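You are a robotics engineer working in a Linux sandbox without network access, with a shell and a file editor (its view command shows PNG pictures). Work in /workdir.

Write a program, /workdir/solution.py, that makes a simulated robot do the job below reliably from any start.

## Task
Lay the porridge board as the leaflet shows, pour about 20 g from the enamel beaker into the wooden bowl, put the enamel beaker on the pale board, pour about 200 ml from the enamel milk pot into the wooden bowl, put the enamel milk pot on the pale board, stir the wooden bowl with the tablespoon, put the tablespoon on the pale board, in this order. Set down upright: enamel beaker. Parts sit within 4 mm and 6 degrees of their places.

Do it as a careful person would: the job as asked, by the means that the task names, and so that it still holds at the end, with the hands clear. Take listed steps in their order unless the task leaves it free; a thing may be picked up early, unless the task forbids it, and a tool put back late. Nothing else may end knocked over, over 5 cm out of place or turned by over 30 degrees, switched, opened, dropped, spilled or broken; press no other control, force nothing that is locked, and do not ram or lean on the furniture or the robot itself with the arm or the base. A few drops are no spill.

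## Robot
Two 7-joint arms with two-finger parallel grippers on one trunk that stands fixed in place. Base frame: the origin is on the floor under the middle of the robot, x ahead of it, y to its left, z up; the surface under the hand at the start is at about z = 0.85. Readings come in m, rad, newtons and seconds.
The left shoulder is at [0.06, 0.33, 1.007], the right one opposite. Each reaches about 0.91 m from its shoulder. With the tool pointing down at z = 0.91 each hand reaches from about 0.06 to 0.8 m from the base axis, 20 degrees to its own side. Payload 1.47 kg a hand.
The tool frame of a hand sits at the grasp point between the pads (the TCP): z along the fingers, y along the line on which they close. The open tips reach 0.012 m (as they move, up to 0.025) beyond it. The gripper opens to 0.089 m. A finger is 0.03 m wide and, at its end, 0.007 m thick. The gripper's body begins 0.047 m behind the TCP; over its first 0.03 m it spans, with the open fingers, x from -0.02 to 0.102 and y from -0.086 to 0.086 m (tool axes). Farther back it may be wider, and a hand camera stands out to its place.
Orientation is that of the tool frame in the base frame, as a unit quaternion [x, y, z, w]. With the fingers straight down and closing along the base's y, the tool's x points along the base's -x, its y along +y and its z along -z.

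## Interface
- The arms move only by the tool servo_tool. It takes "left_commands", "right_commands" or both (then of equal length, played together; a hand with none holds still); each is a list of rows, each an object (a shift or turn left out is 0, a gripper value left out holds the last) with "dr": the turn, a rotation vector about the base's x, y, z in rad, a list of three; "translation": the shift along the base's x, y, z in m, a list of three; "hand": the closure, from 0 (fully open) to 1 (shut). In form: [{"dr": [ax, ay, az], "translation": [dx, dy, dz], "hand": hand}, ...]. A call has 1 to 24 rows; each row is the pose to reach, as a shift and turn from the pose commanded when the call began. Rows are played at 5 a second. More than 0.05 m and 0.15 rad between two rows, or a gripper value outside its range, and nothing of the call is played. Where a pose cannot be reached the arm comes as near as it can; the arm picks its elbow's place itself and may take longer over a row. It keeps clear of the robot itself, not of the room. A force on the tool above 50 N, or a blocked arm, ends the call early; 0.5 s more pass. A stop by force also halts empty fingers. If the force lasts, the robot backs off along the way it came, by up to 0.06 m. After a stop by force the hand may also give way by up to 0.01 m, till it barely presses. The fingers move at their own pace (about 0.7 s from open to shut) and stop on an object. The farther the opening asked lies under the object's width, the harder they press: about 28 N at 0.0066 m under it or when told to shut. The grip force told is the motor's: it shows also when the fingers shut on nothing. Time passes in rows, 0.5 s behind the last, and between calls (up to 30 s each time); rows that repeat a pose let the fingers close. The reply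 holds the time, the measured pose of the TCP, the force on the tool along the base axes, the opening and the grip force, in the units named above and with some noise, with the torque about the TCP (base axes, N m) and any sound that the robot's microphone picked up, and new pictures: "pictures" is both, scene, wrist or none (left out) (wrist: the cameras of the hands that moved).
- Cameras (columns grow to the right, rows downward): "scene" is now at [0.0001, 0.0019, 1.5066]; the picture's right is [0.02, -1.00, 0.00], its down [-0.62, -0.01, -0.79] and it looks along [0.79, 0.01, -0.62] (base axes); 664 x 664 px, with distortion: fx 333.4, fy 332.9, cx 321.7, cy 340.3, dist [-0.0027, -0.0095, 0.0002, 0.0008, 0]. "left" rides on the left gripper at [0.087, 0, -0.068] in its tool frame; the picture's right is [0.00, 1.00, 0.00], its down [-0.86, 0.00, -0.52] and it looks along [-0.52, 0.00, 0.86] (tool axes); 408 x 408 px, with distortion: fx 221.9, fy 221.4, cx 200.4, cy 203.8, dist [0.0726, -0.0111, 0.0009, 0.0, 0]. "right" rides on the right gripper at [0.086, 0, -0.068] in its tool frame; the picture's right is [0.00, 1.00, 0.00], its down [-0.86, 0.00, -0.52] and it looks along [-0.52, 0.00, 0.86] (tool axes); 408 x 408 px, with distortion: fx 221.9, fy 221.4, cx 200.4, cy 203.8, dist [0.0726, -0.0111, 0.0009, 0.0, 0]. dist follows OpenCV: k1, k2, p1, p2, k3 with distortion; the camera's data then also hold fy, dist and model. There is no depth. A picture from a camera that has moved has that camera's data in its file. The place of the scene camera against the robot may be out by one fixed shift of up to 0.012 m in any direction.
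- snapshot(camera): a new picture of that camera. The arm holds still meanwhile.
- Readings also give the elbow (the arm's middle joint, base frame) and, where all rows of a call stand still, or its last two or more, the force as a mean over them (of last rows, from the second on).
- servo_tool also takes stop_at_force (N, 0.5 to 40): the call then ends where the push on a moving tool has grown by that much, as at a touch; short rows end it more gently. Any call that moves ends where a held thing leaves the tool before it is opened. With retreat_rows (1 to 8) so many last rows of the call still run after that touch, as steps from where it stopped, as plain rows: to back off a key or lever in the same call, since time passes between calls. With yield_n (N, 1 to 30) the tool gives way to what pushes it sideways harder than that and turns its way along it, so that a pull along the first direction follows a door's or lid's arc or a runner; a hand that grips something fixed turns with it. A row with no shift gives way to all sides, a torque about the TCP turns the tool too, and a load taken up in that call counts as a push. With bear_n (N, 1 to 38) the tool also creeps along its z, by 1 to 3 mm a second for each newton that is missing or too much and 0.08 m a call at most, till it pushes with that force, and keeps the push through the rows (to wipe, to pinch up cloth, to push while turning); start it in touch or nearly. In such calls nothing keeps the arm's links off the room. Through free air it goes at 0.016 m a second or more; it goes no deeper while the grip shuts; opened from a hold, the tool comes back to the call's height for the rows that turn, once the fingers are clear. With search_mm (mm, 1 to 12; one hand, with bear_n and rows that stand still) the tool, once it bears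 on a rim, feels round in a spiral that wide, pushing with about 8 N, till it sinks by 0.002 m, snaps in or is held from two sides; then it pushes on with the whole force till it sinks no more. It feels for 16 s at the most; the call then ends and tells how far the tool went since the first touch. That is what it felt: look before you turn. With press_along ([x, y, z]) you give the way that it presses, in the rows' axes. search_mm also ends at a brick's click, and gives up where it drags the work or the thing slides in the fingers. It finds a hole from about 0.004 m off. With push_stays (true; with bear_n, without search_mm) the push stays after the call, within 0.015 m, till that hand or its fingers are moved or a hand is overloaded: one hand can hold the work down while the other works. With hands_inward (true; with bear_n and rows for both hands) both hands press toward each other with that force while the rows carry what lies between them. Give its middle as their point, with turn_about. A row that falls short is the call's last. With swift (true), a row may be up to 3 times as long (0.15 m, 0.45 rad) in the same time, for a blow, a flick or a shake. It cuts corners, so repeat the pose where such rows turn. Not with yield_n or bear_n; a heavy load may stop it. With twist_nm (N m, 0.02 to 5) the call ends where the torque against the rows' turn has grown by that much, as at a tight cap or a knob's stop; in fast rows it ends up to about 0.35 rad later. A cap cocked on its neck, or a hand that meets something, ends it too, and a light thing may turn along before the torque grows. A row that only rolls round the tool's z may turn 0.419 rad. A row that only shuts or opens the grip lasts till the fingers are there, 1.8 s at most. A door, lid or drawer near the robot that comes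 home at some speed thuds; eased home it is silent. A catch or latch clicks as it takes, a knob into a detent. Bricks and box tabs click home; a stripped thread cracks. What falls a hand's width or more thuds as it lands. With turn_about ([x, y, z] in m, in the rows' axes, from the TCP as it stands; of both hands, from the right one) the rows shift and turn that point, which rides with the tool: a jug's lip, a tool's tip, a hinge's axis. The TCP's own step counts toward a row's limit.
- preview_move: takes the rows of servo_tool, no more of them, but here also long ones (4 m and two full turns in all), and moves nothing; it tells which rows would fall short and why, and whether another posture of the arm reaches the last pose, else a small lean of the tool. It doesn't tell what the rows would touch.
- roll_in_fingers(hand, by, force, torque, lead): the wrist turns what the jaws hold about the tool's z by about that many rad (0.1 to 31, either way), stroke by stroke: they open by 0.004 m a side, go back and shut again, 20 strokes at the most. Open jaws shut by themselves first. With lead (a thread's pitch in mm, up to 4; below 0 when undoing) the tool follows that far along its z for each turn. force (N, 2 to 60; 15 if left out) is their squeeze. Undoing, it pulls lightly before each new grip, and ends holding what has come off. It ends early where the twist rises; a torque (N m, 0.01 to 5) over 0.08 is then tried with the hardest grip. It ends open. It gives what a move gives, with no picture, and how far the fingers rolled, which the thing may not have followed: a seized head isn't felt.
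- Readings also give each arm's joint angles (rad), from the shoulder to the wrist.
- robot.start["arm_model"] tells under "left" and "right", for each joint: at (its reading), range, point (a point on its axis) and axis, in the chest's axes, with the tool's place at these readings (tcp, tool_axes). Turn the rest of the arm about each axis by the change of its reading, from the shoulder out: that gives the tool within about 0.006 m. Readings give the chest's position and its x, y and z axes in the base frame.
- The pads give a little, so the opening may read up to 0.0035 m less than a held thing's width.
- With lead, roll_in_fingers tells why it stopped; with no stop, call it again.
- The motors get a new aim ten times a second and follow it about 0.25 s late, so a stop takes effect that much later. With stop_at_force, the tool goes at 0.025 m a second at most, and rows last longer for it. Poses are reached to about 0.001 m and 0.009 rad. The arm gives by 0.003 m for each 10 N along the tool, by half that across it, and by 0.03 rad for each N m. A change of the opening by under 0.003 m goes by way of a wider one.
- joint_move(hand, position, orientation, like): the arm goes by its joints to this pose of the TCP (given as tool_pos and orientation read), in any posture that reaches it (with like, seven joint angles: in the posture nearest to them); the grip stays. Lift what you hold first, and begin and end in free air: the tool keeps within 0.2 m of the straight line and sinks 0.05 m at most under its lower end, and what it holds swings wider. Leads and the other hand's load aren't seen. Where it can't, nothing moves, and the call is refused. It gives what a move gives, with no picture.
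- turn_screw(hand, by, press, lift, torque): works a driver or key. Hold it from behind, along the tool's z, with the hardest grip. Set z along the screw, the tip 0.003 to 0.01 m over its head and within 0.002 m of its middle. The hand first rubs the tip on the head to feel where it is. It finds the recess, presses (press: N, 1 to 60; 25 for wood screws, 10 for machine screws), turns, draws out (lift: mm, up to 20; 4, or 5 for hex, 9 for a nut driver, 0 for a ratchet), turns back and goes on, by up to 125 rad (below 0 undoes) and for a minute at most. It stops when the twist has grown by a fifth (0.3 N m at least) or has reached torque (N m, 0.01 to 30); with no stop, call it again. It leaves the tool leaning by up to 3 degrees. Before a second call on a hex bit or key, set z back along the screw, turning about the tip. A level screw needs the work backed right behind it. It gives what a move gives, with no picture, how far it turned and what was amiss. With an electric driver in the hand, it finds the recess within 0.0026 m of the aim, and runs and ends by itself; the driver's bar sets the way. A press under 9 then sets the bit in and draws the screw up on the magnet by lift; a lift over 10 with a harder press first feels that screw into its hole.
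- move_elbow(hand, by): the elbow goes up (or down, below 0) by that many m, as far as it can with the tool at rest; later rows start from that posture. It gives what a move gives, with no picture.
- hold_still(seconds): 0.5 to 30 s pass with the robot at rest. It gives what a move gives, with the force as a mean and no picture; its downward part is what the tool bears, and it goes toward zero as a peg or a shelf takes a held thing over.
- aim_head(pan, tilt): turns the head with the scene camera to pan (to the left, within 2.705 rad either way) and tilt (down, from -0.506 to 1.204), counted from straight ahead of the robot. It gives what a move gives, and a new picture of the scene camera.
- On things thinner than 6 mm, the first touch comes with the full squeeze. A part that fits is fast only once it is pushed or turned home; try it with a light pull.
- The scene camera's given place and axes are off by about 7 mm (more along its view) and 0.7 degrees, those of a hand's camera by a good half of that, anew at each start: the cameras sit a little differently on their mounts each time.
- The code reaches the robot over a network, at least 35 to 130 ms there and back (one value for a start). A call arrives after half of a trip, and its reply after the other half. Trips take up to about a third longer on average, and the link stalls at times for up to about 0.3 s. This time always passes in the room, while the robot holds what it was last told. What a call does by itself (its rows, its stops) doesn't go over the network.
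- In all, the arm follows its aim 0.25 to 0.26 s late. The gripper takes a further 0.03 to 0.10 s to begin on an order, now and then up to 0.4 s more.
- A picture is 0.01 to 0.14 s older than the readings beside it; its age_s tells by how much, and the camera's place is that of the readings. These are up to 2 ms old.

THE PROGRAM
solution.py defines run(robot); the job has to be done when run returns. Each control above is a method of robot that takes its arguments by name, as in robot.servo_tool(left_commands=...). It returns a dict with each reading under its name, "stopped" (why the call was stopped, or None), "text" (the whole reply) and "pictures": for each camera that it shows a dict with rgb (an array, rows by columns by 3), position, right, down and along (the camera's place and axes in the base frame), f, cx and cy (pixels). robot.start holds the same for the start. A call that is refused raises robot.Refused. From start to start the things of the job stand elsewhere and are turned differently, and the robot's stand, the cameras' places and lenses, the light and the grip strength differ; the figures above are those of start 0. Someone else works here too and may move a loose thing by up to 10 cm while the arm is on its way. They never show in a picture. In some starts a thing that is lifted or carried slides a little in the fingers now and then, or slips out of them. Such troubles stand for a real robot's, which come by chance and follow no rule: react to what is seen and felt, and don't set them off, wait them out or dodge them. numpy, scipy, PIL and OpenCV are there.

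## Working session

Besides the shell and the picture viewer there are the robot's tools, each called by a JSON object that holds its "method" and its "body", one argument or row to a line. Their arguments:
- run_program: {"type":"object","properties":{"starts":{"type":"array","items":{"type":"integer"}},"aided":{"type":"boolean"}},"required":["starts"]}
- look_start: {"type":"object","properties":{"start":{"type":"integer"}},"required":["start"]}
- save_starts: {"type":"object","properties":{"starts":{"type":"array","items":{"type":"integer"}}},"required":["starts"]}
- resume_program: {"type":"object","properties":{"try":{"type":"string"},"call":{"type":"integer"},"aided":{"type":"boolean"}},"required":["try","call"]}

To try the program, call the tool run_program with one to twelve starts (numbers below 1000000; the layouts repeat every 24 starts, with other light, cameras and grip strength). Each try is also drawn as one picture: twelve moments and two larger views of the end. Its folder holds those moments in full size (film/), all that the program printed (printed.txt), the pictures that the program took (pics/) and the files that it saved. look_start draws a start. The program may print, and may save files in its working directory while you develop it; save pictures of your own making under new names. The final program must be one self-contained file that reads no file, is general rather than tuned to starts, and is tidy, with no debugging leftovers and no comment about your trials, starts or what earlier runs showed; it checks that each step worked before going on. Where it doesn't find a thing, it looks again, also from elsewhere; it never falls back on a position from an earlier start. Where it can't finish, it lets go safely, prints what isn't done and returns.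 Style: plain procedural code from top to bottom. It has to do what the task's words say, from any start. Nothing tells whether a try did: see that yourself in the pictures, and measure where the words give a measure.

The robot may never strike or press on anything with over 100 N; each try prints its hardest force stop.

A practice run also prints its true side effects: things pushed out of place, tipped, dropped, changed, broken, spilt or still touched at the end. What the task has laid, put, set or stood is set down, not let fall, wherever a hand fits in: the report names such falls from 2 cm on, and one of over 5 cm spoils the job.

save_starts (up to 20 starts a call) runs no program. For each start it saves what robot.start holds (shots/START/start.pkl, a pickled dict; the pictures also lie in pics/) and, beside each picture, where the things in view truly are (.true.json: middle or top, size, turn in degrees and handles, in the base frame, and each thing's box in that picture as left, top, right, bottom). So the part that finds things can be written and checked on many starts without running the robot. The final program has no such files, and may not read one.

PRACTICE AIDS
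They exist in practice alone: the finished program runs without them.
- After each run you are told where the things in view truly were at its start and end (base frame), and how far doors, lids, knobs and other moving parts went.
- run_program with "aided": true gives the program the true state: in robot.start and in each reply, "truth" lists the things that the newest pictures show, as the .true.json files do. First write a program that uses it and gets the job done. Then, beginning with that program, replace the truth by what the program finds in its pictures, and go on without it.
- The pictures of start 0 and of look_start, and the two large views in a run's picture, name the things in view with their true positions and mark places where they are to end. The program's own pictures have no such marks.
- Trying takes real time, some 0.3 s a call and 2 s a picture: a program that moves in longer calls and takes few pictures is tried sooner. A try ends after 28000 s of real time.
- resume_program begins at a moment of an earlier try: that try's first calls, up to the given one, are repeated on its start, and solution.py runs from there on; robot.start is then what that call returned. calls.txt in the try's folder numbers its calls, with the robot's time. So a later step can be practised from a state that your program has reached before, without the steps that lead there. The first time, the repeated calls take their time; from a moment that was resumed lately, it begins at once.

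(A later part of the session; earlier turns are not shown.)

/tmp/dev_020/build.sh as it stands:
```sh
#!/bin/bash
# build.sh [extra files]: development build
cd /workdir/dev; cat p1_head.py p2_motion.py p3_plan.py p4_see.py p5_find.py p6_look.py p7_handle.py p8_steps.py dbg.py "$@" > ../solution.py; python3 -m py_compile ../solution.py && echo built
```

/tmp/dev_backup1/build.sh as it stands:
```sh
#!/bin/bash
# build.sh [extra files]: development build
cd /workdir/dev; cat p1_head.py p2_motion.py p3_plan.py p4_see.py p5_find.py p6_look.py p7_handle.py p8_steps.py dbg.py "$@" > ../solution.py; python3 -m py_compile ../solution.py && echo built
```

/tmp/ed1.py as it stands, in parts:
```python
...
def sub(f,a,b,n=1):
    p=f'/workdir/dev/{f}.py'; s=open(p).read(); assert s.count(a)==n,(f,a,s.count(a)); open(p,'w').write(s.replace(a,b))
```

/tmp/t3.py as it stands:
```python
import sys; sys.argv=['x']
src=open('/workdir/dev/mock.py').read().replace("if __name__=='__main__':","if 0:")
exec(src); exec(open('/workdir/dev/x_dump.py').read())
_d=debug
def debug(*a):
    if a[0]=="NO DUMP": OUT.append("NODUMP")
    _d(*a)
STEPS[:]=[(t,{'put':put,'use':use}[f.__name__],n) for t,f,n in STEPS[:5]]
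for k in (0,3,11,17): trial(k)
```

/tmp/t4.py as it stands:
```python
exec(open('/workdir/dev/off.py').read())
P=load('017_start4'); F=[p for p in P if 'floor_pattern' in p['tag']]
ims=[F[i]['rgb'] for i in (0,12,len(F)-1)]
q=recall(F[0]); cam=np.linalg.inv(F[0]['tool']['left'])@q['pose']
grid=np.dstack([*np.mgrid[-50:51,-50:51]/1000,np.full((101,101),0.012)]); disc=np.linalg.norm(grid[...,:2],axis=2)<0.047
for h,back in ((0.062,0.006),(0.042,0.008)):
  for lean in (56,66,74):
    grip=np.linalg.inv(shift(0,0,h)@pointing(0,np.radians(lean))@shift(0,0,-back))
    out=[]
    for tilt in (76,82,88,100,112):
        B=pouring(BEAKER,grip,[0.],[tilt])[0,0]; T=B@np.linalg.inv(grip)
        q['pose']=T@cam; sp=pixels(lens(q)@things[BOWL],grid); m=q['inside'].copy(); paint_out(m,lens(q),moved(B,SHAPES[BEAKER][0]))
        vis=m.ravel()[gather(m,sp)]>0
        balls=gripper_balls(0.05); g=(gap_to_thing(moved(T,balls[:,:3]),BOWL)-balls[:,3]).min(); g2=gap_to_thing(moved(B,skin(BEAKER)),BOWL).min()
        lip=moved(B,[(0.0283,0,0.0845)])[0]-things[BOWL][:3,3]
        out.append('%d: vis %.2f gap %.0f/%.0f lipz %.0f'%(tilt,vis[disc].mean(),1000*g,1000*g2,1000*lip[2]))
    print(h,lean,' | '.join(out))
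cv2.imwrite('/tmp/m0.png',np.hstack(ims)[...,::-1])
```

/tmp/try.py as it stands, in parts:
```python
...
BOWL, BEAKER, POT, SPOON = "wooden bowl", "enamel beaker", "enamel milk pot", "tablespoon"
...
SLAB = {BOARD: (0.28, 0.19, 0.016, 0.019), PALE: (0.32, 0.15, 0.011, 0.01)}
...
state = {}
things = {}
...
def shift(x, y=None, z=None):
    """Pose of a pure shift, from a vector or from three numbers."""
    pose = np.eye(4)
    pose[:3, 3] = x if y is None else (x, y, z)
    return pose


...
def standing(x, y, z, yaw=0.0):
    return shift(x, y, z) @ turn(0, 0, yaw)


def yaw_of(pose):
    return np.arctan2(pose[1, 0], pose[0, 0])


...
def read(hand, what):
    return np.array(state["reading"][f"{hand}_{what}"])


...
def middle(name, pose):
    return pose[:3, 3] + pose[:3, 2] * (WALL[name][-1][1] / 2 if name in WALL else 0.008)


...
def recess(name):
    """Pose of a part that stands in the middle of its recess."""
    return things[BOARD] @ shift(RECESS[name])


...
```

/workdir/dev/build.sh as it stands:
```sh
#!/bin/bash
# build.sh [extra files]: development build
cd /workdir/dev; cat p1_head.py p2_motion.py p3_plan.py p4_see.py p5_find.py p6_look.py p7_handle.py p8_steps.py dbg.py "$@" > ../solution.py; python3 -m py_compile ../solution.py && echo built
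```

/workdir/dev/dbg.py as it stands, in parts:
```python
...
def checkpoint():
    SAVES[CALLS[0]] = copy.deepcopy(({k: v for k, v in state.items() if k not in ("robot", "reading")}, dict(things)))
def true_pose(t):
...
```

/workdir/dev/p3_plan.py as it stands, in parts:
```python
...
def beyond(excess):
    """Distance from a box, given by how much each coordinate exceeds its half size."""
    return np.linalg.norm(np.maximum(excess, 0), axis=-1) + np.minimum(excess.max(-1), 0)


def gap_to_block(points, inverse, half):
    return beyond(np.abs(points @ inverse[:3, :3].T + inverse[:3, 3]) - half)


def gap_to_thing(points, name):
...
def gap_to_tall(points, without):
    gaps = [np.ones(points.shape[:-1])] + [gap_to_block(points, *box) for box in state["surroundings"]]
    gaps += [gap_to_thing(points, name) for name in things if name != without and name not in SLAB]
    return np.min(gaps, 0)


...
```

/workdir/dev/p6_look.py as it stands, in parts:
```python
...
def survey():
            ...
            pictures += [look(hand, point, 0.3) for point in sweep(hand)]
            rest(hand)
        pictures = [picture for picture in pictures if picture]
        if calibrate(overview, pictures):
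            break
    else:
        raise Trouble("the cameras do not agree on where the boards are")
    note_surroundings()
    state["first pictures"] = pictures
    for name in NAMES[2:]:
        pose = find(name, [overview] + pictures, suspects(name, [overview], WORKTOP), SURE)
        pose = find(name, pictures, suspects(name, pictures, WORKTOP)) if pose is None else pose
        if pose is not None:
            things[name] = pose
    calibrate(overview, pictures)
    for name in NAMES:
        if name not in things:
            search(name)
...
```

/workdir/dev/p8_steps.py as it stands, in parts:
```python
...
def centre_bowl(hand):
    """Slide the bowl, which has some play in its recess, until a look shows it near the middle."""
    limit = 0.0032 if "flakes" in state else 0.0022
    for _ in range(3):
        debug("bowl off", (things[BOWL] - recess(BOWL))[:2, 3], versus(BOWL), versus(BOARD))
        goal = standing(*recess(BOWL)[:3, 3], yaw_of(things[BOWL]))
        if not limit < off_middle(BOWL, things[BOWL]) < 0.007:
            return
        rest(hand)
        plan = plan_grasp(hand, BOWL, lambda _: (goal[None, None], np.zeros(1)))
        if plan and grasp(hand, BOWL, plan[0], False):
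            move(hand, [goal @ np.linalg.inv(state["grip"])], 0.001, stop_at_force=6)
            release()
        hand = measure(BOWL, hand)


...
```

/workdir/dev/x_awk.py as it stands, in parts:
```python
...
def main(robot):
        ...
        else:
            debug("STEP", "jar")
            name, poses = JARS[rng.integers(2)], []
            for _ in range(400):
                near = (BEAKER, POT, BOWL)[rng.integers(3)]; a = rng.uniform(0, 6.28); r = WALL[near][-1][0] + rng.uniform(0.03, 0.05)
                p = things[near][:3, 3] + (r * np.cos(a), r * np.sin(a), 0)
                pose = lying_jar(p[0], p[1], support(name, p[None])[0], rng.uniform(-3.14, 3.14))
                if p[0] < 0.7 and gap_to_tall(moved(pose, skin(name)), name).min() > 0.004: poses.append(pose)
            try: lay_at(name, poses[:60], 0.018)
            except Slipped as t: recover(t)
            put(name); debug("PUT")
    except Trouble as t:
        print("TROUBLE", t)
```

```bash
cd /workdir && sed -n 1,140p dev/p4_see.py
```

```text
# ---------------------------------------------------------------- how things look

# Range of log(red / green), log(green / blue) and log brightness of each colour, counted from the table's.
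COLOURS = {
    "brown": ((0.23, 0.12, -1.4), (0.36, 0.28, -0.45)),
    "pale": ((0.055, 0.13, -0.7), (0.13, 0.22, 0.5)),
    "orange": ((0.33, 0.3, -2.5), (0.95, 0.95, -0.2)),
    "red": ((0.6, -0.35, -2.0), (2.5, 0.05, 0.1)),
    "ochre": ((0.22, 0.35, -0.85), (0.36, 0.62, 0.3)),
    "filling": ((0.2, -0.25, -2.2), (1.8, 0.45, -0.45)),
    "cream": ((0.03, 0.05, -1.0), (0.2, 0.15, 1.0)),
    "white": ((-0.02, -0.02, -0.45), (0.05, 0.07, 1.0)),
    "black": ((-0.2, -0.2, -4.0), (0.25, 0.15, -1.0)),
}
SOFT = np.array([0.04, 0.04, 0.2])
LAYERS = [*COLOURS, "light", "least light", "warmth", "least warmth", "busy"]
# For a layer in which a thin line shows: the layer in which the line itself is read, and a gain.
CONTRAST = {"light": ("least light", 40), "warmth": ("least warmth", 40), "brown": ("brown", 1.8)}
DIRECTIONS = 6
CAMERA_DOUBT = (0.008, 0.008, 0.012, 0.015, 0.015, 0.015)
# Borders that run round a thing: radius, height, whether on its top (else on its wall), and whether it gets
# lighter (1) or darker (-1) outward or upward there, or either (0).
JAR_SEAMS = ((0.0225, 0.052, True, 0), (0.0226, 0.0432, False, 1), (0.024, 0.0325, False, -1), (0.024, 0.013, False, 1))
SEAMS = {
    BEAKER: ((0.0283, 0.0845, True, 1), (0.0255, 0.084, True, -1)),
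    POT: ((0.055, 0.0985, True, 1),),
    RASPBERRY: JAR_SEAMS,
    HAZELNUT: JAR_SEAMS,
}
# The spoon's handle from its end to its neck, as (x, half width, height).
HANDLE = ((-0.099, 0.002, 0.004), (-0.094, 0.008, 0.004), (-0.082, 0.01, 0.004), (-0.05, 0.0068, 0.009),
          (-0.02, 0.004, 0.015), (0.01, 0.003, 0.0185), (0.028, 0.003, 0.015))


def slab_ring(name, z):
    length, width, _, radius = SLAB[name]
    points = ring(radius, z, 32) @ turn(0, 0, np.pi / 32)[:3, :3]
    return points + np.sign(points) * (length / 2 - radius, width / 2 - radius, 0)


def shapes_of(name):
    """Convex shapes whose silhouettes show as edges; the main one first."""
    if name == BOARD:
        discs = [ring(0.017, 0.0005, 24) + RECESS[jar] for jar in JARS]
        return [np.r_[slab_ring(name, 0), slab_ring(name, SLAB[name][2])], *discs]
    if name == PALE:
        return [slab_ring(name, SLAB[name][2])]
    if name == SPOON:
        handle = [(x, side * y, z) for x, y, z in HANDLE for side in (-1, 1)]
        return [ring(1, 1, 24) * (0.034, 0.02, 0.014) + (0.065, 0, 0), np.array(handle)]
    return [np.concatenate([ring(*level) for level in WALL[name]])]


def patch(colour, weight, tops=(), sides=()):
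    """Points of one colour and their normals: level points, and rings (radius, height) on a wall."""
    walls = [ring(radius, z, 16) for radius, z in sides]
    normals = [np.tile(UP * np.sign(top[0, 2] - 1e-4), (len(top), 1)) for top in tops] + [ring(1, 0, 16)] * len(walls)
    return colour, weight, np.concatenate([*tops, *walls]), np.concatenate(normals)


def patches_of(name):
    """The thing's coloured patches; the one that sets it off from its surroundings first."""
    if name in SLAB:
        length, width, height, _ = SLAB[name]
        border = np.array([(x * (length / 2 - 0.01), y * (width / 2 - 0.01), height) for x in np.linspace(-1, 1, 9)
                           for y in np.linspace(-1, 1, 5) if max(abs(x), abs(y)) == 1])
        if name == PALE:
            return [patch("pale", 1.5, [border, border * (0.5, 0.4, 1)])]
        discs = [patch(colour, 0.5, [ring(0.009, 0, 6) + RECESS[jar]]) for jar, colour in zip(JARS, ("red", "ochre"))]
        return [patch("brown", 1.5, [border]), *discs]
    if name == BOWL:
        return [patch("orange", 2, [ring(0.071, 0.061, 20)], [(0.07, 0.04), (-0.068, 0.046)])]
    if name == POT:
        return [patch("black", 1.5, [ring(0.05, 0.094, 20)]), patch("red", 0.5, sides=[(0.051, 0.03), (0.051, 0.07)])]
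    if name == BEAKER:
        return [patch("white", 0.5, sides=[(0.024, 0.03), (0.026, 0.065)])]
    if name in JARS:
        return [patch("red" if name == RASPBERRY else "ochre", 1.5, [ring(0.017, 0.052, 10), ring(0.008, 0.052, 3)],
                      [(0.0225, 0.047)]),
                patch("cream", 1, sides=[(0.024, 0.0175), (0.024, 0.028)]),
                patch("filling", 0.5, [ring(0.014, 0, 6)], [(0.024, 0.007)])]
    return []


def streaks_of(name):
    """Lines that each side outdoes in one of some layers: the layers, a weight, points, and steps to the sides."""
    if name == BEAKER:
        return [(["warmth"], 2, ring(0.0265, 0.0845, 20), ring(0.005, 0, 20))]
    if name == SPOON:
        x, half, z = np.transpose(HANDLE)
        along = np.linspace(-0.09, 0.02, 12)
        spine = np.c_[along, 0 * along, np.interp(along, x, z)]
        across = np.outer(np.interp(along, x, half) + 0.01, (0, 1, 0))
        hollow = ring(1, 1, 10) * (0.024, 0.012, 0.012) + (0.065, 0, 0)
        return [(["light", "brown"], 0.7, *line) for line in ((spine, across), (hollow, (0, 0.04, 0)))]
    return []


SHAPES = {name: shapes_of(name) for name in NAMES}
PATCHES = {name: patches_of(name) for name in NAMES}
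STREAKS = {name: streaks_of(name) for name in NAMES}


# ---------------------------------------------------------------- pictures


def take_picture(camera):
    raw = state["robot"].snapshot(camera=camera)["pictures"][camera]
    return develop(raw, camera)


def develop(raw, camera):
    """The picture undistorted, with its camera's data, where the arms were, and how well each pixel matches
    each colour and each direction of edge."""
    matrix = np.array([[raw["f"], 0, raw["cx"]], [0, raw.get("fy", raw["f"]), raw["cy"]], [0, 0, 1]])
    size = raw["rgb"].shape[1::-1]
    lookup = cv2.initUndistortRectifyMap(matrix, np.array(raw.get("dist", np.zeros(5))), None, matrix, size,
                                         cv2.CV_32FC1)
    rgb = cv2.GaussianBlur(cv2.remap(raw["rgb"].astype(np.float32), *lookup, cv2.INTER_CUBIC), (0, 0), 0.7)
    inside = cv2.erode(cv2.remap(np.ones(size[::-1], np.uint8), *lookup, cv2.INTER_NEAREST), np.ones((7, 7)),
                       borderValue=0)
    pose = shift(raw["position"])
    pose[:3, :3] = Rotation.from_matrix(np.c_[raw["right"], raw["down"], raw["along"]]).as_matrix()

    logs = np.log(np.maximum(rgb, 0) + 8)
    tones = cv2.transform(logs, np.array([[1, -1, 0], [0, 1, -1], [1 / 3, 1 / 3, 1 / 3]]))
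    samples = tones[::4, ::4].reshape(-1, 3)
    samples = samples[samples[:, 2] >= min(np.log(60), np.median(samples[:, 2]))]
    grey = np.zeros(3)
    for spread in (0.12, 0.08, 0.05, 0.05):
        weights = np.exp(-0.5 * ((samples[:, :2] - grey[:2]) ** 2).sum(1) / spread ** 2) + 1e-9
        grey = weights @ samples / weights.sum()
    tones = ((tones - grey) / SOFT).astype(np.float32)
    layers = []
    for low, high in COLOURS.values():
        excess = tones - np.clip(tones, np.float32(low / SOFT), np.float32(high / SOFT))
        layers.append(np.exp(-0.5 * cv2.transform(excess * excess, np.ones((1, 3)))))
    across, down = cv2.Sobel(logs, -1, 1, 0, scale=1 / 8), cv2.Sobel(logs, -1, 0, 1, scale=1 / 8)
    xx, xy, yy = (cv2.transform(a * b, np.ones((1, 3)) / 3)
                  for a, b in ((across, across), (across, down), (down, down)))
```

```bash
cd /workdir && cat /tmp/ed1.py && cat > /tmp/e9.py <<'E'
exec(open('/tmp/ed1.py').read().split("\nsub(")[0])
sub('p3_plan','''    gaps = [np.ones(points.shape[:-1])] + [gap_to_block(points, *box) for box in state["surroundings"]]
    gaps += [gap_to_thing(points, name) for name in things if name != without and name not in SLAB]
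    return np.min(gaps, 0)
''','''    gap = np.ones(points.shape[:-1])
    for box in state["surroundings"]:
        gap = np.minimum(gap, gap_to_block(points, *box))
    for name in things.keys() - {without, *SLAB}:
        gap = np.minimum(gap, gap_to_thing(points, name))
    return gap
''')
sub('p6_look','''    state["first pictures"] = pictures
''','''    state["first pictures"] = [picture | {"rgb": None, "grain": None} for picture in pictures]
''')
sub('dbg','''if k not in ("robot", "reading")}''','''if k not in ("robot", "reading", "first pictures", "arms")}''')
E
head -c 600 /tmp/ed1.py
```

```text
import re
def sub(f,a,b,n=1):
    p=f'/workdir/dev/{f}.py'; s=open(p).read(); assert s.count(a)==n,(f,a,s.count(a)); open(p,'w').write(s.replace(a,b))
import re
def sub(f,a,b,n=1):
    p=f'/workdir/dev/{f}.py'; s=open(p).read(); assert s.count(a)==n,(f,a,s.count(a)); open(p,'w').write(s.replace(a,b))
```

```bash
cd /workdir && python /tmp/e9.py && (python /tmp/t3.py | tail -1 &) ; python /tmp/t4.py | tail -2; sleep 15; rm -rf runs/021_start{102,107,108,109,119}/pics; grep -v "chose\|picture\|there?" runs/021_start110/printed.txt | sed -n '45,140p' | cut -c1-190
```

```text
5 sim 421 cpu 35 | Gl0.4/31 Pl0.2/46 | Gr4.6/15 Pr2.4/26 Gl0.7/24 Pl0.7/24 | Gl1.1/18 Pl1.1/18 | | Gl3.1/14 | Pl1.5/43 (0,35) | Gl2.9/15 | Pl0.7/29 (100,5) | Gr3.9/29 Pr2.4/35 Gl4.6/12 | Pl4.1/4 (-60,-45)
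peak 159.50390625
[48 157|1061]    width 0.0070 | err mm [-0.1 -0.9 -1.9] yaw -0/-81 tilt 0.3/1
[51 161|1068] hold wooden bowl best 0.0 0.0013 0.81 still 0.81
[51 161|1068]    width 0.0070 | err mm [ 0.4 -1.5 -1.9] yaw 1/-79 tilt 0.4/1
[54 192|1266] hold wooden bowl best 0.0 0.0000 0.81 still 0.81
[54 192|1266]    width 0.0070 | err mm [ 0.3 -1.5 -2. ] yaw 1/-80 tilt 0.4/1
[57 198|1272]    stopped: servo_tool stopped in row 9 (left hand): the force on the tool changed by as much as was asked; the commanded pose now lies on the row's line, as far along as the t
[57 198|1272] move ended left stopped in row 9 (left hand): the force on the tool changed by as much as was asked; the commanded pose now lies on the row's line, as far along as the tool got
[57 198|1272] lowered wooden bowl -0.0008 [ 0.0006 -0.0014] True
[61 204|1281]    rated wooden bowl 1 0.96 0.72 [0.5202 0.1319 0.8885] 1 0
[65 235|1346]    rated wooden bowl 3 0.97 0.72 [0.5224 0.1311 0.8885] 1 0
[65 235|1346] located wooden bowl | err mm [ 0.4  2.1 -0.5] yaw 1/-80 tilt 0.0/0
[65 235|1346] bowl off [-0.0008  0.0038] | err mm [ 0.4  2.1 -0.5] yaw 1/-80 tilt 0.0/0 | err mm [0.  1.3 0. ] yaw -89/-89 tilt 0.0/0
[73 264|1357] grasped wooden bowl 0.0073 [ 0.0011 -0.0011  0.0002] | err mm [ 0.4  2.1 -0.5] yaw 1/-80 tilt 0.0/0
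[78 271|1365]    rated wooden bowl 1 0.96 0.72 [0.5214 0.1311 0.8885] 1 0
[82 277|1371]    rated wooden bowl 3 0.96 0.72 [0.5233 0.1302 0.8885] 1 0
[82 277|1371] located wooden bowl | err mm [ 0.3  1.2 -0.5] yaw 1/-79 tilt 0.0/0
[82 277|1371] bowl off [0.0001 0.0027] | err mm [ 0.3  1.2 -0.5] yaw 1/-79 tilt 0.0/0 | err mm [0.1 1.5 0. ] yaw -89/-89 tilt 0.0/0
[90 291|1382] grasped wooden bowl 0.0069 [ 0.0008 -0.0016  0.0005] | err mm [ 0.3  1.2 -0.5] yaw 1/-79 tilt 0.0/0
[95 298|1389]    rated wooden bowl 1 0.95 0.72 [0.5232 0.13   0.8885] 1 0
[99 329|1432]    rated wooden bowl 3 0.96 0.72 [0.5233 0.1301 0.8885] 1 0
[99 329|1432] located wooden bowl | err mm [ 0.3  2.1 -0.5] yaw 1/-77 tilt 0.0/0
[99 329|1432] bowl off [0.0002 0.0025] | err mm [ 0.3  2.1 -0.5] yaw 1/-77 tilt 0.0/0 | err mm [0.  1.6 0. ] yaw -89/-89 tilt 0.0/0
[107 342|1443] grasped wooden bowl 0.0066 [0.0014 0.0004 0.001 ] | err mm [ 0.3  2.1 -0.5] yaw 1/-77 tilt 0.0/0
[112 350|1452]    rated wooden bowl 1 0.95 0.72 [0.525  0.1292 0.8885] 2 0
[116 356|1458]    rated wooden bowl 3 0.96 0.72 [0.5245 0.1293 0.8885] 2 0
[116 356|1458] located wooden bowl | err mm [ 0.5  1.3 -0.5] yaw 2/-76 tilt 0.0/0
[116 356|1458] in place? wooden bowl True [-0.0417  0.0013  0.007 ] | err mm [ 0.5  1.3 -0.5] yaw 2/-76 tilt 0.0/0 | err mm [0.  1.6 0. ] yaw -89/-89 tilt 0.0/0
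[116 356|1458] INSPECT True
[116 356|1458] STEP jar
[121 366|1470]    lean 2.3 0.86 0.72
[121 366|1470]    rated raspberry jar 1 0.94 0.72 [0.6799 0.1445 0.887 ] 0 0
[125 370|1476]    lean 1.3 0.83 0.77
[125 370|1476]    rated raspberry jar 3 0.85 0.72 [0.6785 0.144  0.887 ] 0 0
[125 370|1476] located raspberry jar | err mm [-0.5  2.  -0. ] yaw 0/-178 tilt 0.0/0
[133 389|1491] grasped raspberry jar 0.0475 [-0.0002  0.0008  0.0022] | err mm [-0.5  2.  -0. ] yaw 0/-178 tilt 0.0/0
[136 390|1495] hold raspberry jar best 0.0 0.0000 0.93 still 0.93
[136 390|1495]    width 0.0475 | err mm [-0.5  0.   1.6] yaw 0/-176 tilt 0.0/0
[140 401|1505] LAID raspberry jar [ 0.4365 -0.2522  0.8941]
[142 405|1510]    rated raspberry jar 1 0.2 0.72 [ 0.4301 -0.2526  0.876 ] -101 0
[142 405|1510]    rated raspberry jar 1 0.86 0.55 [ 0.4251 -0.189   0.876 ] -1 0
[142 405|1510]    wall raspberry jar 3 0.86
[142 405|1510]    lying [ 0.4355 -0.1871  0.871 ] 0.56 [ 0.4325 -0.1857  0.874 ] 0.23
[142 405|1510]    rated raspberry jar 1 0.41 0.63 [ 0.4325 -0.1857  0.874 ] -177 90
[142 405|1510]    lying [ 0.458  -0.195   0.8723] 0.25 [ 0.4588 -0.1945  0.874 ] 0.22
[142 405|1510]    rated raspberry jar 1 0.48 0.63 [ 0.4588 -0.1945  0.874 ] 148 90
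[146 411|1516]    rated raspberry jar 3 0.82 0.72 [ 0.4243 -0.1896  0.876 ] -1 0
[146 411|1516] located raspberry jar | err mm [ 0.3  1.4 -0. ] yaw -1/104 tilt 0.0/0
[151 420|1527]    rated raspberry jar 1 0.83 0.72 [ 0.4241 -0.1897  0.876 ] -1 0
[151 420|1527]    wall raspberry jar 0 0.0
[155 425|1533]    rated raspberry jar 3 0.84 0.72 [ 0.4242 -0.1897  0.876 ] -1 0
[155 425|1533] located raspberry jar | err mm [ 0.2  1.3 -0. ] yaw -1/104 tilt 0.0/0
[163 440|1546] grasped raspberry jar 0.0481 [ 0.0018 -0.0001 -0.    ] | err mm [ 0.2  1.3 -0. ] yaw -1/104 tilt 0.0/0
[166 442|1550] hold raspberry jar best 1.5 0.0000 0.91 still 0.91
[166 442|1550]    width 0.0481 | err mm [ 0.7  0.2 -0. ] yaw -1/104 tilt 0.0/0
[169 446|1569] hold raspberry jar best -1.5 0.0000 0.74 still 0.74
[169 446|1569]    width 0.0481 | err mm [ 0.7 -2.   1. ] yaw -44/61 tilt 0.2/0
```

```bash
cd /workdir && cat > /tmp/e10.py <<'E'
exec(open('/tmp/ed1.py').read())
sub('p8_steps','''    """Slide the bowl, which has some play in its recess, until a look shows it near the middle."""
    limit = 0.0032 if "flakes" in state else 0.0022
    for _ in range(3):
''','''    """Slide the bowl, which has some play in its recess, to the middle; where it stays behind, aim beyond."""
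    limit = 0.0032 if "flakes" in state else 0.0022
    for gain in (1.0, 1.7, 1.7):
''')
sub('p8_steps','''        goal = standing(*recess(BOWL)[:3, 3], yaw_of(things[BOWL]))
''','''        goal = shift(*gain * (recess(BOWL) - things[BOWL])[:2, 3], 0) @ things[BOWL]
''')
E
python /tmp/e10.py; python /tmp/t3.py | tail -1; sed -i 's/lay_at(name, poses\[:60\], 0.018)/lay_at(name, poses[:60], 0.012)/' dev/x_awk.py; dev/build.sh x_awk.py
```

```text
after survey 227.0859375 peak 226.83203125
built
```

{"method": "run_program", "body": {
  "starts": [96,100,102,104,107,108,109,114,115,119],
  "aided": true
}}

```text
start 96: the program ran to its end; ended at 405 s after 302 calls; force stops 0; side effects: none; picture: runs/022_start96/film.png
truly, at the start (base frame, m): porridge board middle [0.52, 0.058, 0.858], turned -90.0 degrees; wooden bowl middle [0.523, 0.304, 0.882], turned -88.0 degrees; raspberry jar middle [0.706, 0.301, 0.887], turned 106.0 degrees; hazelnut jar middle [0.784, 0.169, 0.887], turned 147.0 degrees; enamel beaker middle [0.698, -0.073, 0.893], turned -10.0 degrees; pale board top [0.727, 0.239, 0.861], turned -87.0 degrees; enamel milk pot middle [0.518, -0.221, 0.9], turned 93.0 degrees; tablespoon middle [0.594, -0.38, 0.859], turned 179.0 degrees
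truly, at the end (base frame, m): porridge board middle [0.521, 0.056, 0.858], turned -90.0 degrees; wooden bowl middle [0.52, 0.095, 0.889], turned -85.0 degrees; raspberry jar middle [0.706, 0.301, 0.887], turned 106.0 degrees; hazelnut jar middle [0.784, 0.169, 0.887], turned 147.0 degrees; enamel beaker middle [0.698, -0.073, 0.893], turned -10.0 degrees; pale board top [0.727, 0.239, 0.861], turned -87.0 degrees; enamel milk pot middle [0.518, -0.221, 0.9], turned 93.0 degrees; tablespoon middle [0.546, -0.096, 0.867], turned -150.0 degrees; porridge leaflet middle [0.859, -0.147, 0.983], turned -92.0 degrees; pale board middle [0.727, 0.239, 0.855], turned -87.0 degrees; cereal tin middle [0.945, 0.15, 0.92], turned -84.0 degrees; cereal tin lid middle [0.945, 0.15, 0.989], turned -84.0 degrees
truly, parts that move: left hot plate heat dial turns from 210 (shut) to 0 (open) degrees: 210 at the start, 210 to 210 on the way, 210 at the end; kitchen scale tare button slides from 0 (shut) to 2 (open) mm: -0 at the start, -0 to -0 on the way, -0 at the end; right hot plate heat dial turns from 210 (shut) to 0 (open) degrees: 210 at the start, 210 to 210 on the way, 210 at the end
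5215 0.0025 0.874 ] -46 0
[171 357|614] located tablespoon | err mm [ 0.7 -0.1  0.5] yaw -145/-146 tilt 7.4/6
[171 357|623] chose right None cost 2.22 room 0.093 arm 0.213 margin 0.63 jerk 0.11 reach 0.357 own 0.12 of 36
[174 376|627]    picture 65 scene 174 keep_track
[174 376|627]    there? porridge board scene 0.83 0.73
[174 376|629] chose left tablespoon cost 4.83 room 0.012 arm 0.063 margin 0.59 jerk 0.21 reach 0.596 own 0.15 of 50
[174 376|629] chose left None cost 0.21 room 0.074 arm 0.221 margin 0.75 jerk 0.24 reach 0.413 own 0.20 of 41
[176 381|632]    picture 66 left 176 look
[176 381|632]    rated tablespoon 1 0.74 0.72 [ 0.5445 -0.0903  0.858 ] -146 0
[176 381|632]    rated tablespoon 1 0.59 0.72 [ 0.5371 -0.0998  0.858 ] 32 0
[176 381|632] chose left None cost 0.17 room 0.038 arm 0.175 margin 0.94 jerk 0.25 reach 0.406 own 0.30 of 26
[178 383|634]    picture 67 left 178 look
[178 383|634] chose left None cost 1.05 room 0.037 arm 0.176 margin 0.70 jerk 0.35 reach 0.325 own 0.19 of 18
[180 386|636]    picture 68 left 180 look
[180 386|637]    propped [ 0.5427 -0.0905  0.8659] 7.4 0.04
[180 386|637]    rated tablespoon 3 0.74 0.72 [ 0.5427 -0.0905  0.8659] -145 7
[180 386|637]    propped [ 0.5376 -0.0994  0.8557] 1.1 -0.02
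[180 386|637]    rated tablespoon 3 0.61 0.72 [ 0.5372 -0.099   0.858 ] 32 0
[180 386|637] located tablespoon | err mm [0.5 0.4 0.3] yaw -145/-146 tilt 7.4/6
[180 386|640] chose left tablespoon cost 5.98 room 0.012 arm 0.073 margin 0.36 jerk 0.18 reach 0.591 own 0.09 of 40
[180 386|640] chose left None cost 1.86 room 0.069 arm 0.207 margin 0.75 jerk 0.15 reach 0.369 own 0.16 of 36
[182 392|644] chose left tablespoon cost 4.27 room 0.013 arm 0.153 margin 0.81 jerk 0.34 reach 0.638 own 0.21 of 63
[184 398|648]    picture 69 left 184 grasp
[184 398|648]    still there? tablespoon 0.67 0.67 | err mm [0.5 0.4 0.3] yaw -145/-146 tilt 7.4/6
[188 404|652] grasped tablespoon 0.0167 [ 0.0003 -0.     -0.    ] | err mm [0.5 0.4 0.3] yaw -145/-146 tilt 7.4/6
[189 404|652]    picture 70 left 189 note_looks
[190 405|653]    stopped: servo_tool stopped in row 2 (left hand): the held thing left the tool; the commanded pose is now the measured one
[190 405|653] move ended left stopped in row 2 (left hand): the held thing left the tool; the commanded pose is now the measured one 0.007601226621737414 [ 0.372  0.768  0.374  1.168 -0.131  1.274 -1.854] 
TROUBLE the tablespoon could not be carried all the way
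wall 653.3888919353485 cpu 140.585770803

start 100: the program ran to its end; ended at 318 s after 250 calls; force stops 0; side effects: none; picture: runs/022_start100/film.png
truly, at the start (base frame, m): porridge board middle [0.498, 0.066, 0.858], turned -82.0 degrees; wooden bowl middle [0.503, 0.364, 0.882], turned -5.0 degrees; raspberry jar middle [0.742, 0.288, 0.887], turned -144.0 degrees; hazelnut jar middle [0.715, 0.17, 0.887], turned -166.0 degrees; enamel beaker middle [0.679, -0.06, 0.893], turned -72.0 degrees; pale board top [0.72, 0.285, 0.861], turned -90.0 degrees; enamel milk pot middle [0.58, -0.202, 0.9], turned -178.0 degrees; tablespoon middle [0.613, -0.312, 0.859], turned -9.0 degrees
truly, at the end (base frame, m): porridge board middle [0.501, 0.068, 0.858], turned -83.0 degrees; wooden bowl middle [0.496, 0.109, 0.889], turned 0.0 degrees; raspberry jar middle [0.553, -0.018, 0.883], turned 130.0 degrees; hazelnut jar middle [0.715, 0.17, 0.887], turned -166.0 degrees; enamel beaker middle [0.679, -0.06, 0.893], turned -72.0 degrees; pale board top [0.72, 0.285, 0.861], turned -90.0 degrees; enamel milk pot middle [0.58, -0.202, 0.9], turned -178.0 degrees; tablespoon middle [0.613, -0.312, 0.859], turned -9.0 degrees; porridge leaflet middle [0.84, -0.09, 0.983], turned -90.0 degrees; pale board middle [0.72, 0.285, 0.855], turned -90.0 degrees
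truly, parts that move: left hot plate heat dial turns from 210 (shut) to 0 (open) degrees: 210 at the start, 210 to 210 on the way, 210 at the end; right hot plate heat dial turns from 210 (shut) to 0 (open) degrees: 210 at the start, 210 to 210 on the way, 210 at the end
h 0.512 own 0.17 of 30
[169 283|566]    picture 62 right 169 check_hold
[169 283|566] hold raspberry jar best 0.0 0.0000 0.84 still 0.84
[169 283|566]    width 0.0475 | err mm [-0.3 -0.1 -0.9] yaw -127/130 tilt 0.1/0
[170 283|568]    picture 63 scene 170 keep_track
[170 283|568]    there? porridge board scene 0.89 0.86
[172 286|571]    picture 64 right 172 check_hold
[172 286|571] hold raspberry jar best 0.0 0.0025 0.82 still 0.73
[172 286|571]    width 0.0472 | err mm [ 0.2 -0.5  0.1] yaw -127/129 tilt 0.2/0
[175 289|575]    stopped: servo_tool stopped in row 5 (right hand): the force on the tool changed by as much as was asked; the commanded pose now lies on the row's line, as far along as the tool got
[175 289|575] move ended right stopped in row 5 (right hand): the force on the tool changed by as much as was asked; the commanded pose now lies on the row's line, as far along as the tool got 0.028514031633565928 [-1.752 -0.572  2.037  1.84   0.972  1.066 -1.576] 
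[175 289|575] lowered raspberry jar 0.0067 [-0.0001 -0.0005] True
[176 307|596] felt time: 306.7
left_tool_pos: [0.3, 0.4458, 1.1892]
left_orientation: [0.985, 0.001, 0.153, -0.073]
left_wrist_force: [0.4, -0.4, 0.1]
left_mean force: [-0.01, -0.05, 0.0]
left_ft_torque: [-0.02, 0.02, 0.02]
left_width: 0.0661
left_grip_force: 0.0
left_joint angles: [-0.464, -0.901, 0.005, 2.201, 0.009, 1.499, -0.459]
left_elbow: [-0.1162, 0.2415, 1.2329]
right_tool_pos: [0.5529, -0.0211, 0.9031]
rig [-0.0008  0.0014  0.0001]
[178 310|599] chose right None cost 0.23 room 0.076 arm 0.208 margin 0.51 jerk 0.26 reach 0.226 own 0.17 of 29
[180 313|602]    picture 65 right 180 look
[180 313|602]    lean 1.8 0.85 0.84
[180 313|602]    rated raspberry jar 1 0.97 0.72 [ 0.5532 -0.0175  0.883 ] -126 0
[180 313|603] chose right None cost 1.12 room 0.027 arm 0.183 margin 0.53 jerk 0.16 reach 0.371 own 0.17 of 14
[182 315|605]    picture 66 right 182 look
[182 315|606] chose right None cost 1.33 room 0.031 arm 0.171 margin 0.63 jerk 0.16 reach 0.249 own 0.17 of 17
[184 318|608]    picture 67 right 184 look
[184 318|609]    lean 1.8 0.85 0.77
[184 318|609]    rated raspberry jar 3 0.94 0.72 [ 0.5532 -0.017   0.883 ] -126 0
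[184 318|609] located raspberry jar | err mm [ 0.2  1.  -0. ] yaw -126/130 tilt 0.0/0
[184 318|609] in place? raspberry jar True [0.0905 0.042  0.007 ] | err mm [ 0.2  1.  -0. ] yaw -126/130 tilt 0.0/0 | err mm [-1.1 -0.7  0. ] yaw -83/-83 tilt 0.0/0
[184 318|609] PUT
wall 608.7047386169434 cpu 105.852412538

start 102: the program ran to its end; ended at 256 s after 226 calls; force stops 0; side effects: none; picture: runs/022_start102/film.png
truly, at the start (base frame, m): porridge board middle [0.47, 0.067, 0.858], turned -90.0 degrees; wooden bowl middle [0.505, 0.307, 0.882], turned -96.0 degrees; raspberry jar middle [0.664, 0.276, 0.887], turned -71.0 degrees; hazelnut jar middle [0.785, 0.269, 0.887], turned 26.0 degrees; enamel beaker middle [0.662, 0.006, 0.893], turned -108.0 degrees; pale board top [0.729, 0.24, 0.861], turned -92.0 degrees; enamel milk pot middle [0.532, -0.175, 0.9], turned 89.0 degrees; tablespoon middle [0.502, -0.301, 0.859], turned -9.0 degrees
truly, at the end (base frame, m): porridge board middle [0.47, 0.067, 0.858], turned -90.0 degrees; wooden bowl middle [0.468, 0.105, 0.889], turned -95.0 degrees; raspberry jar middle [0.664, 0.276, 0.887], turned -71.0 degrees; hazelnut jar middle [0.429, -0.025, 0.883], turned -134.0 degrees; enamel beaker middle [0.662, 0.006, 0.893], turned -108.0 degrees; pale board top [0.729, 0.24, 0.861], turned -92.0 degrees; enamel milk pot middle [0.532, -0.175, 0.9], turned 89.0 degrees; tablespoon middle [0.502, -0.301, 0.859], turned -9.0 degrees; strawberry middle [0.613, 0.572, 0.889], turned -154.0 degrees
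truly, parts that move: left hot plate heat dial turns from 210 (shut) to 0 (open) degrees: 210 at the start, 210 to 210 on the way, 210 at the end
e_looks
[149 236|393]    picture 56 right 149 check_hold
[149 236|393] hold hazelnut jar best 0.0 0.0000 0.91 still 0.91
[149 236|393]    width 0.0474 | err mm [-0.4 -0.3 -0. ] yaw -120/-135 tilt 0.3/0
[150 236|395]    picture 57 scene 150 keep_track
[150 236|396]    there? pale board scene 0.74 0.64
[150 236|396]    there? tablespoon scene 0.52 0.99
[150 236|396] chose right hazelnut jar cost 0.59 room 0.039 arm 0.168 margin 0.78 jerk 0.19 reach 0.454 own 0.16 of 28
[152 240|400]    picture 58 right 152 check_hold
[152 240|400] hold hazelnut jar best 0.0 0.0000 0.88 still 0.88
[152 240|400]    width 0.0474 | err mm [ 0.1 -0.6 -0.4] yaw -120/-134 tilt 0.2/0
[153 240|403]    picture 59 scene 153 keep_track
[153 240|403]    there? porridge board scene 0.72 0.62
[155 242|406]    picture 60 right 155 check_hold
[155 242|407] hold hazelnut jar best 0.0 0.0000 0.80 still 0.80
[155 242|407]    width 0.0474 | err mm [-0.4  0.   0.6] yaw -120/-134 tilt 0.2/0
[158 246|412]    stopped: servo_tool stopped in row 8 (right hand): the force on the tool changed by as much as was asked; the commanded pose now lies on the row's line, as far along as the tool got
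[158 246|412] move ended right stopped in row 8 (right hand): the force on the tool changed by as much as was asked; the commanded pose now lies on the row's line, as far along as the tool got 0.02298473071212882 [-0.473 -0.084  1.094  2.372  0.534  0.602 -1.103] 
[158 246|412] lowered hazelnut jar 0.0001 [-0.      0.0006] True
[160 248|414] chose right None cost 0.85 room 0.082 arm 0.241 margin 0.32 jerk 0.10 reach 0.199 own 0.20 of 27
[162 250|417]    picture 61 right 162 look
[162 250|417]    lean 1.8 0.89 0.8
[162 250|417]    rated hazelnut jar 1 0.93 0.72 [ 0.4291 -0.025   0.883 ] -119 0
[162 250|417] chose right None cost 1.17 room 0.022 arm 0.202 margin 0.31 jerk 0.14 reach 0.256 own 0.21 of 18
[164 253|421]    picture 62 right 164 look
[164 253|422] chose right None cost 1.43 room 0.027 arm 0.155 margin 0.28 jerk 0.38 reach 0.227 own 0.15 of 17
[166 256|425]    picture 63 right 166 look
[166 256|426]    lean 1.8 0.84 0.79
[166 256|426]    rated hazelnut jar 3 0.91 0.72 [ 0.429  -0.0253  0.883 ] -119 0
[166 256|426] located hazelnut jar | err mm [ 0.  -0.3  0. ] yaw -119/-134 tilt 0.0/0
[166 256|426] in place? hazelnut jar True [ 0.0917 -0.0415  0.007 ] | err mm [ 0.  -0.3  0. ] yaw -119/-134 tilt 0.0/0 | err mm [-0.6 -0.2  0. ] yaw -89/-90 tilt 0.0/0
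[166 256|426] PUT
wall 425.55824971199036 cpu 47.50952679

start 104: the program ran to its end; ended at 330 s after 284 calls; force stops 0; side effects: none; picture: runs/022_start104/film.png
truly, at the start (base frame, m): porridge board middle [0.519, 0.044, 0.858], turned -89.0 degrees; wooden bowl middle [0.488, 0.306, 0.882], turned 12.0 degrees; raspberry jar middle [0.789, 0.197, 0.887], turned 61.0 degrees; hazelnut jar middle [0.601, 0.326, 0.874], turned 95.0 degrees; enamel beaker middle [0.674, -0.121, 0.893], turned -168.0 degrees; pale board top [0.72, 0.235, 0.861], turned -90.0 degrees; enamel milk pot middle [0.523, -0.207, 0.9], turned 100.0 degrees; tablespoon middle [0.506, -0.359, 0.859], turned 16.0 degrees
truly, at the end (base frame, m): porridge board middle [0.519, 0.044, 0.858], turned -89.0 degrees; wooden bowl middle [0.519, 0.084, 0.889], turned 14.0 degrees; raspberry jar middle [0.789, 0.197, 0.887], turned 61.0 degrees; hazelnut jar middle [0.479, -0.048, 0.883], turned 91.0 degrees; enamel beaker middle [0.674, -0.121, 0.893], turned -168.0 degrees; pale board top [0.72, 0.235, 0.861], turned -90.0 degrees; enamel milk pot middle [0.523, -0.207, 0.9], turned 100.0 degrees; tablespoon middle [0.506, -0.359, 0.859], turned 16.0 degrees; strawberry middle [0.613, 0.572, 0.889], turned -154.0 degrees
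truly, parts that move: left hot plate heat dial turns from 210 (shut) to 0 (open) degrees: 210 at the start, 210 to 210 on the way, 210 at the end
0.82
[195 314|578]    width 0.0480 | err mm [ 0.8 -1.8  1.3] yaw 1/90 tilt 0.2/0
[196 314|580]    picture 73 scene 196 keep_track
[196 314|580]    there? porridge board scene 0.72 0.64
[198 315|582]    picture 74 right 198 check_hold
[198 315|582] hold hazelnut jar best 0.0 0.0000 0.80 still 0.80
[198 315|582]    width 0.0480 | err mm [ 1.  -1.7  0.4] yaw 1/90 tilt 0.1/0
[201 318|585]    stopped: servo_tool stopped in row 5 (right hand): the force on the tool changed by as much as was asked; the commanded pose now lies on the row's line, as far along as the tool got
[201 318|585] move ended right stopped in row 5 (right hand): the force on the tool changed by as much as was asked; the commanded pose now lies on the row's line, as far along as the tool got 0.029207019704173862 [ 0.056  0.152  0.421  2.091  0.361  0.878 -1.62 ] 
[201 318|585] lowered hazelnut jar 0.0078 [0.0008 0.0001] True
[202 321|588]    stopped: servo_tool stopped in row 5 (right hand): it sank and bears again, or is held from two sides; the commanded pose is now the measured one
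[202 321|588] felt time: 321.0
left_tool_pos: [0.2999, 0.4457, 1.1889]
left_orientation: [0.985, 0.0, 0.153, -0.073]
left_wrist_force: [0.7, 0.4, 0.1]
left_mean force: [-0.16, 0.01, -0.02]
left_ft_torque: [-0.02, 0.04, 0.0]
left_width: 0.0656
left_grip_force: 0.1
left_joint angles: [-0.466, -0.902, 0.005, 2.203, 0.01, 1.499, -0.461]
left_elbow: [-0.1142, 0.2404, 1.2275]
right_tool_pos: [0.4802, -0.0536, 0.901]
right [ 0.0003 -0.0012  0.0005]
[204 324|590] chose right None cost 0.73 room 0.051 arm 0.195 margin 0.22 jerk 0.13 reach 0.153 own 0.25 of 28
[206 327|592]    picture 75 right 206 look
[206 327|592]    lean 1.6 0.9 0.93
[206 327|592]    rated hazelnut jar 1 0.95 0.72 [ 0.4783 -0.0496  0.883 ] 2 0
[206 327|593] chose right None cost 1.68 room 0.020 arm 0.181 margin 0.24 jerk 0.18 reach 0.156 own 0.25 of 17
[208 328|594]    picture 76 right 208 look
[208 328|595] chose right None cost 1.76 room 0.026 arm 0.184 margin 0.25 jerk 0.11 reach 0.174 own 0.20 of 7
[210 330|597]    picture 77 right 210 look
[210 330|597]    lean 1.4 0.9 0.89
[210 330|597]    rated hazelnut jar 3 0.96 0.72 [ 0.4783 -0.0497  0.883 ] 2 0
[210 330|597] located hazelnut jar | err mm [-0.7 -1.7 -0. ] yaw 2/91 tilt 0.0/0
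[210 330|597] in place? hazelnut jar True [ 0.092  -0.0424  0.007 ] | err mm [-0.7 -1.7 -0. ] yaw 2/91 tilt 0.0/0 | err mm [-0.3 -0.8  0. ] yaw -89/-89 tilt 0.0/0
[210 330|597] PUT
wall 597.4062151908875 cpu 120.34669899

start 107: the program ran to its end; ended at 206 s after 182 calls; force stops 0; side effects: none; picture: runs/022_start107/film.png
truly, at the start (base frame, m): porridge board middle [0.53, 0.05, 0.858], turned -90.0 degrees; wooden bowl middle [0.523, 0.294, 0.882], turned -82.0 degrees; raspberry jar middle [0.759, 0.267, 0.887], turned 33.0 degrees; hazelnut jar middle [0.675, 0.247, 0.887], turned -1.0 degrees; enamel beaker middle [0.661, -0.163, 0.893], turned -21.0 degrees; pale board top [0.72, 0.235, 0.861], turned -90.0 degrees; enamel milk pot middle [0.51, -0.203, 0.9], turned 173.0 degrees; tablespoon middle [0.476, -0.337, 0.859], turned 170.0 degrees
truly, at the end (base frame, m): porridge board middle [0.53, 0.05, 0.858], turned -90.0 degrees; wooden bowl middle [0.529, 0.091, 0.889], turned -82.0 degrees; raspberry jar middle [0.759, 0.267, 0.887], turned 33.0 degrees; hazelnut jar middle [0.675, 0.247, 0.887], turned -1.0 degrees; enamel beaker middle [0.661, -0.163, 0.893], turned -21.0 degrees; pale board top [0.72, 0.235, 0.861], turned -90.0 degrees; enamel milk pot middle [0.51, -0.203, 0.9], turned 173.0 degrees; tablespoon middle [0.299, 0.03, 0.859], turned -30.0 degrees
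truly, parts that move: left hot plate heat dial turns from 210 (shut) to 0 (open) degrees: 210 at the start, 210 to 210 on the way, 210 at the end; kitchen scale tare button slides from 0 (shut) to 2 (open) mm: -0 at the start, -0 to -0 on the way, -0 at the end
  0.874 ] 13 0
[114 171|297] chose left None cost 0.15 room 0.054 arm 0.223 margin 0.69 jerk 0.14 reach 0.338 own 0.24 of 32
[116 177|299]    picture 43 left 116 look
[116 177|300] chose left None cost 0.87 room 0.053 arm 0.201 margin 0.48 jerk 0.18 reach 0.251 own 0.18 of 28
[118 179|302]    picture 44 left 118 look
[118 179|303]    propped [ 0.4442 -0.0714  0.8651] 5.9 0.1
[118 179|303]    rated tablespoon 3 0.8 0.72 [ 0.4442 -0.0714  0.8651] -168 6
[118 179|304]    propped [ 0.4484 -0.073   0.8606] 0.6 0.03
[118 179|304]    rated tablespoon 3 0.56 0.72 [ 0.4481 -0.0734  0.874 ] 8 0
[118 179|304] located tablespoon | err mm [-0.9  1.6 -0.4] yaw -168/-168 tilt 5.9/6
[118 179|306] chose left tablespoon cost 2.99 room 0.013 arm 0.155 margin 0.50 jerk 0.25 reach 0.588 own 0.20 of 45
[120 186|310]    picture 45 left 120 grasp
[120 186|310]    still there? tablespoon 0.71 0.75 | err mm [-0.9  1.6 -0.4] yaw -168/-168 tilt 5.9/6
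[124 191|315] grasped tablespoon 0.0161 [-0.0004 -0.0015  0.0018] | err mm [-0.9  1.6 -0.4] yaw -168/-168 tilt 5.9/6
[125 191|316]    picture 46 left 125 note_looks
[127 192|317]    picture 47 left 127 check_hold
[127 192|318] hold tablespoon best 0.0 0.0013 0.68 still 0.68
[127 192|318]    width 0.0161 | err mm [-1.1 -0.2  1.9] yaw -167/-167 tilt 5.7/7
[127 192|318] TAKEN
[128 192|319]    picture 48 scene 128 keep_track
[128 192|319]    there? wooden bowl scene 0.69 0.56
[128 192|319]    there? enamel beaker scene 0.49 0.57
[128 192|320] chose left tablespoon cost 2.51 room 0.034 arm 0.183 margin 0.36 jerk 0.18 reach 0.572 own 0.20 of 41
[130 197|327]    picture 49 left 130 check_hold
[130 197|327] hold tablespoon best -4.5 0.0025 0.54 still 0.50
[130 197|327]    width 0.0161 | err mm [ 1.1 -0.1  3.9] yaw -30/-30 tilt 0.3/2
[131 197|330]    picture 50 scene 131 keep_track
[131 197|330]    there? porridge board scene 0.70 0.55
[131 197|331]    there? raspberry jar scene 0.71 0.65
[134 203|339]    stopped: servo_tool stopped in row 12 (left hand): the force on the tool changed by as much as was asked; the commanded pose now lies on the row's line, as far along as the tool got
[134 203|339] move ended left stopped in row 12 (left hand): the force on the tool changed by as much as was asked; the commanded pose now lies on the row's line, as far along as the tool got 0.023306865941177177 [ 0.159 -0.742  0.946  2.801  0.737  0.709 -0.044] 
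[134 203|339] lowered tablespoon 0.0018 [-0.0001 -0.0009] True
wall 342.11626648902893 cpu 37.865263124

start 108: the program ran to its end; ended at 652 s after 537 calls; force stops 0; side effects: tablespoon is still touched; picture: runs/022_start108/film.png
truly, at the start (base frame, m): porridge board middle [0.505, 0.071, 0.858], turned -88.0 degrees; wooden bowl middle [0.53, 0.321, 0.882], turned 93.0 degrees; raspberry jar middle [0.728, 0.31, 0.887], turned -106.0 degrees; hazelnut jar middle [0.775, 0.134, 0.887], turned -32.0 degrees; enamel beaker middle [0.657, -0.1, 0.893], turned 102.0 degrees; pale board top [0.721, 0.243, 0.861], turned -88.0 degrees; enamel milk pot middle [0.453, -0.178, 0.9], turned -153.0 degrees; tablespoon middle [0.515, -0.341, 0.859], turned -17.0 degrees
truly, at the end (base frame, m): porridge board middle [0.505, 0.071, 0.858], turned -88.0 degrees; wooden bowl middle [0.504, 0.111, 0.889], turned 94.0 degrees; hazelnut jar middle [0.775, 0.134, 0.887], turned -32.0 degrees; enamel beaker middle [0.657, -0.1, 0.893], turned 102.0 degrees; enamel milk pot middle [0.453, -0.178, 0.9], turned -153.0 degrees; tablespoon middle [0.439, -0.053, 0.881], turned 20.0 degrees; porridge leaflet middle [0.831, -0.145, 0.983], turned -91.0 degrees
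truly, parts that move: left hot plate heat dial turns from 210 (shut) to 0 (open) degrees: 210 at the start, 210 to 210 on the way, 210 at the end
oon 3 0.74 0.72 [ 0.4383 -0.0521  0.874 ] 18 0
[370 609|790]    propped [ 0.4404 -0.0542  0.8669] 10.4 0.04
[370 609|790]    rated tablespoon 3 0.62 0.72 [ 0.4404 -0.0542  0.8669] -160 10
[370 609|790] located tablespoon | err mm [0.3 2.9 6.5] yaw 18/20 tilt 0.0/6
[370 609|792] chose left tablespoon cost 5.27 room 0.013 arm 0.126 margin 0.52 jerk 0.33 reach 0.551 own 0.04 of 94
[377 622|801] chose left None cost 2.79 room 0.085 arm 0.275 margin 1.13 jerk 0.10 reach 0.484 own 0.10 of 36
[380 627|805]    picture 112 scene 380 keep_track
[380 627|805]    there? porridge board scene 0.71 0.66
[380 627|806] chose left tablespoon cost 3.70 room 0.012 arm 0.168 margin 0.74 jerk 0.18 reach 0.561 own 0.21 of 73
[380 627|807] chose left None cost 0.16 room 0.088 arm 0.276 margin 0.63 jerk 0.11 reach 0.327 own 0.20 of 41
[382 632|809]    picture 113 left 382 look
[382 632|810]    rated tablespoon 1 0.76 0.72 [ 0.4393 -0.0551  0.874 ] 21 0
[382 632|810]    rated tablespoon 1 0.62 0.72 [ 0.4445 -0.0521  0.874 ] -162 0
[382 632|810] chose left None cost 0.15 room 0.057 arm 0.216 margin 0.65 jerk 0.13 reach 0.327 own 0.24 of 31
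[384 635|812]    picture 114 left 384 look
[384 635|812] chose left None cost 0.87 room 0.054 arm 0.201 margin 0.43 jerk 0.17 reach 0.240 own 0.18 of 30
[386 638|814]    picture 115 left 386 look
[386 638|815]    propped [ 0.4381 -0.0543  0.8678] 6.7 0.04
[386 638|815]    rated tablespoon 3 0.78 0.72 [ 0.4381 -0.0543  0.8678] 20 7
[386 638|815]    propped [ 0.4401 -0.0547  0.8679] 10.6 0.04
[386 638|815]    rated tablespoon 3 0.63 0.72 [ 0.4401 -0.0547  0.8679] -159 11
[386 638|815] located tablespoon | err mm [-0.1  0.7  0.3] yaw 20/20 tilt 6.7/6
[386 638|817] chose left tablespoon cost 4.10 room 0.009 arm 0.162 margin 0.46 jerk 0.19 reach 0.561 own 0.19 of 88
[388 644|821]    picture 116 left 388 grasp
[388 644|821]    still there? tablespoon 0.60 0.63 | err mm [-0.1  0.7  0.3] yaw 20/20 tilt 6.7/6
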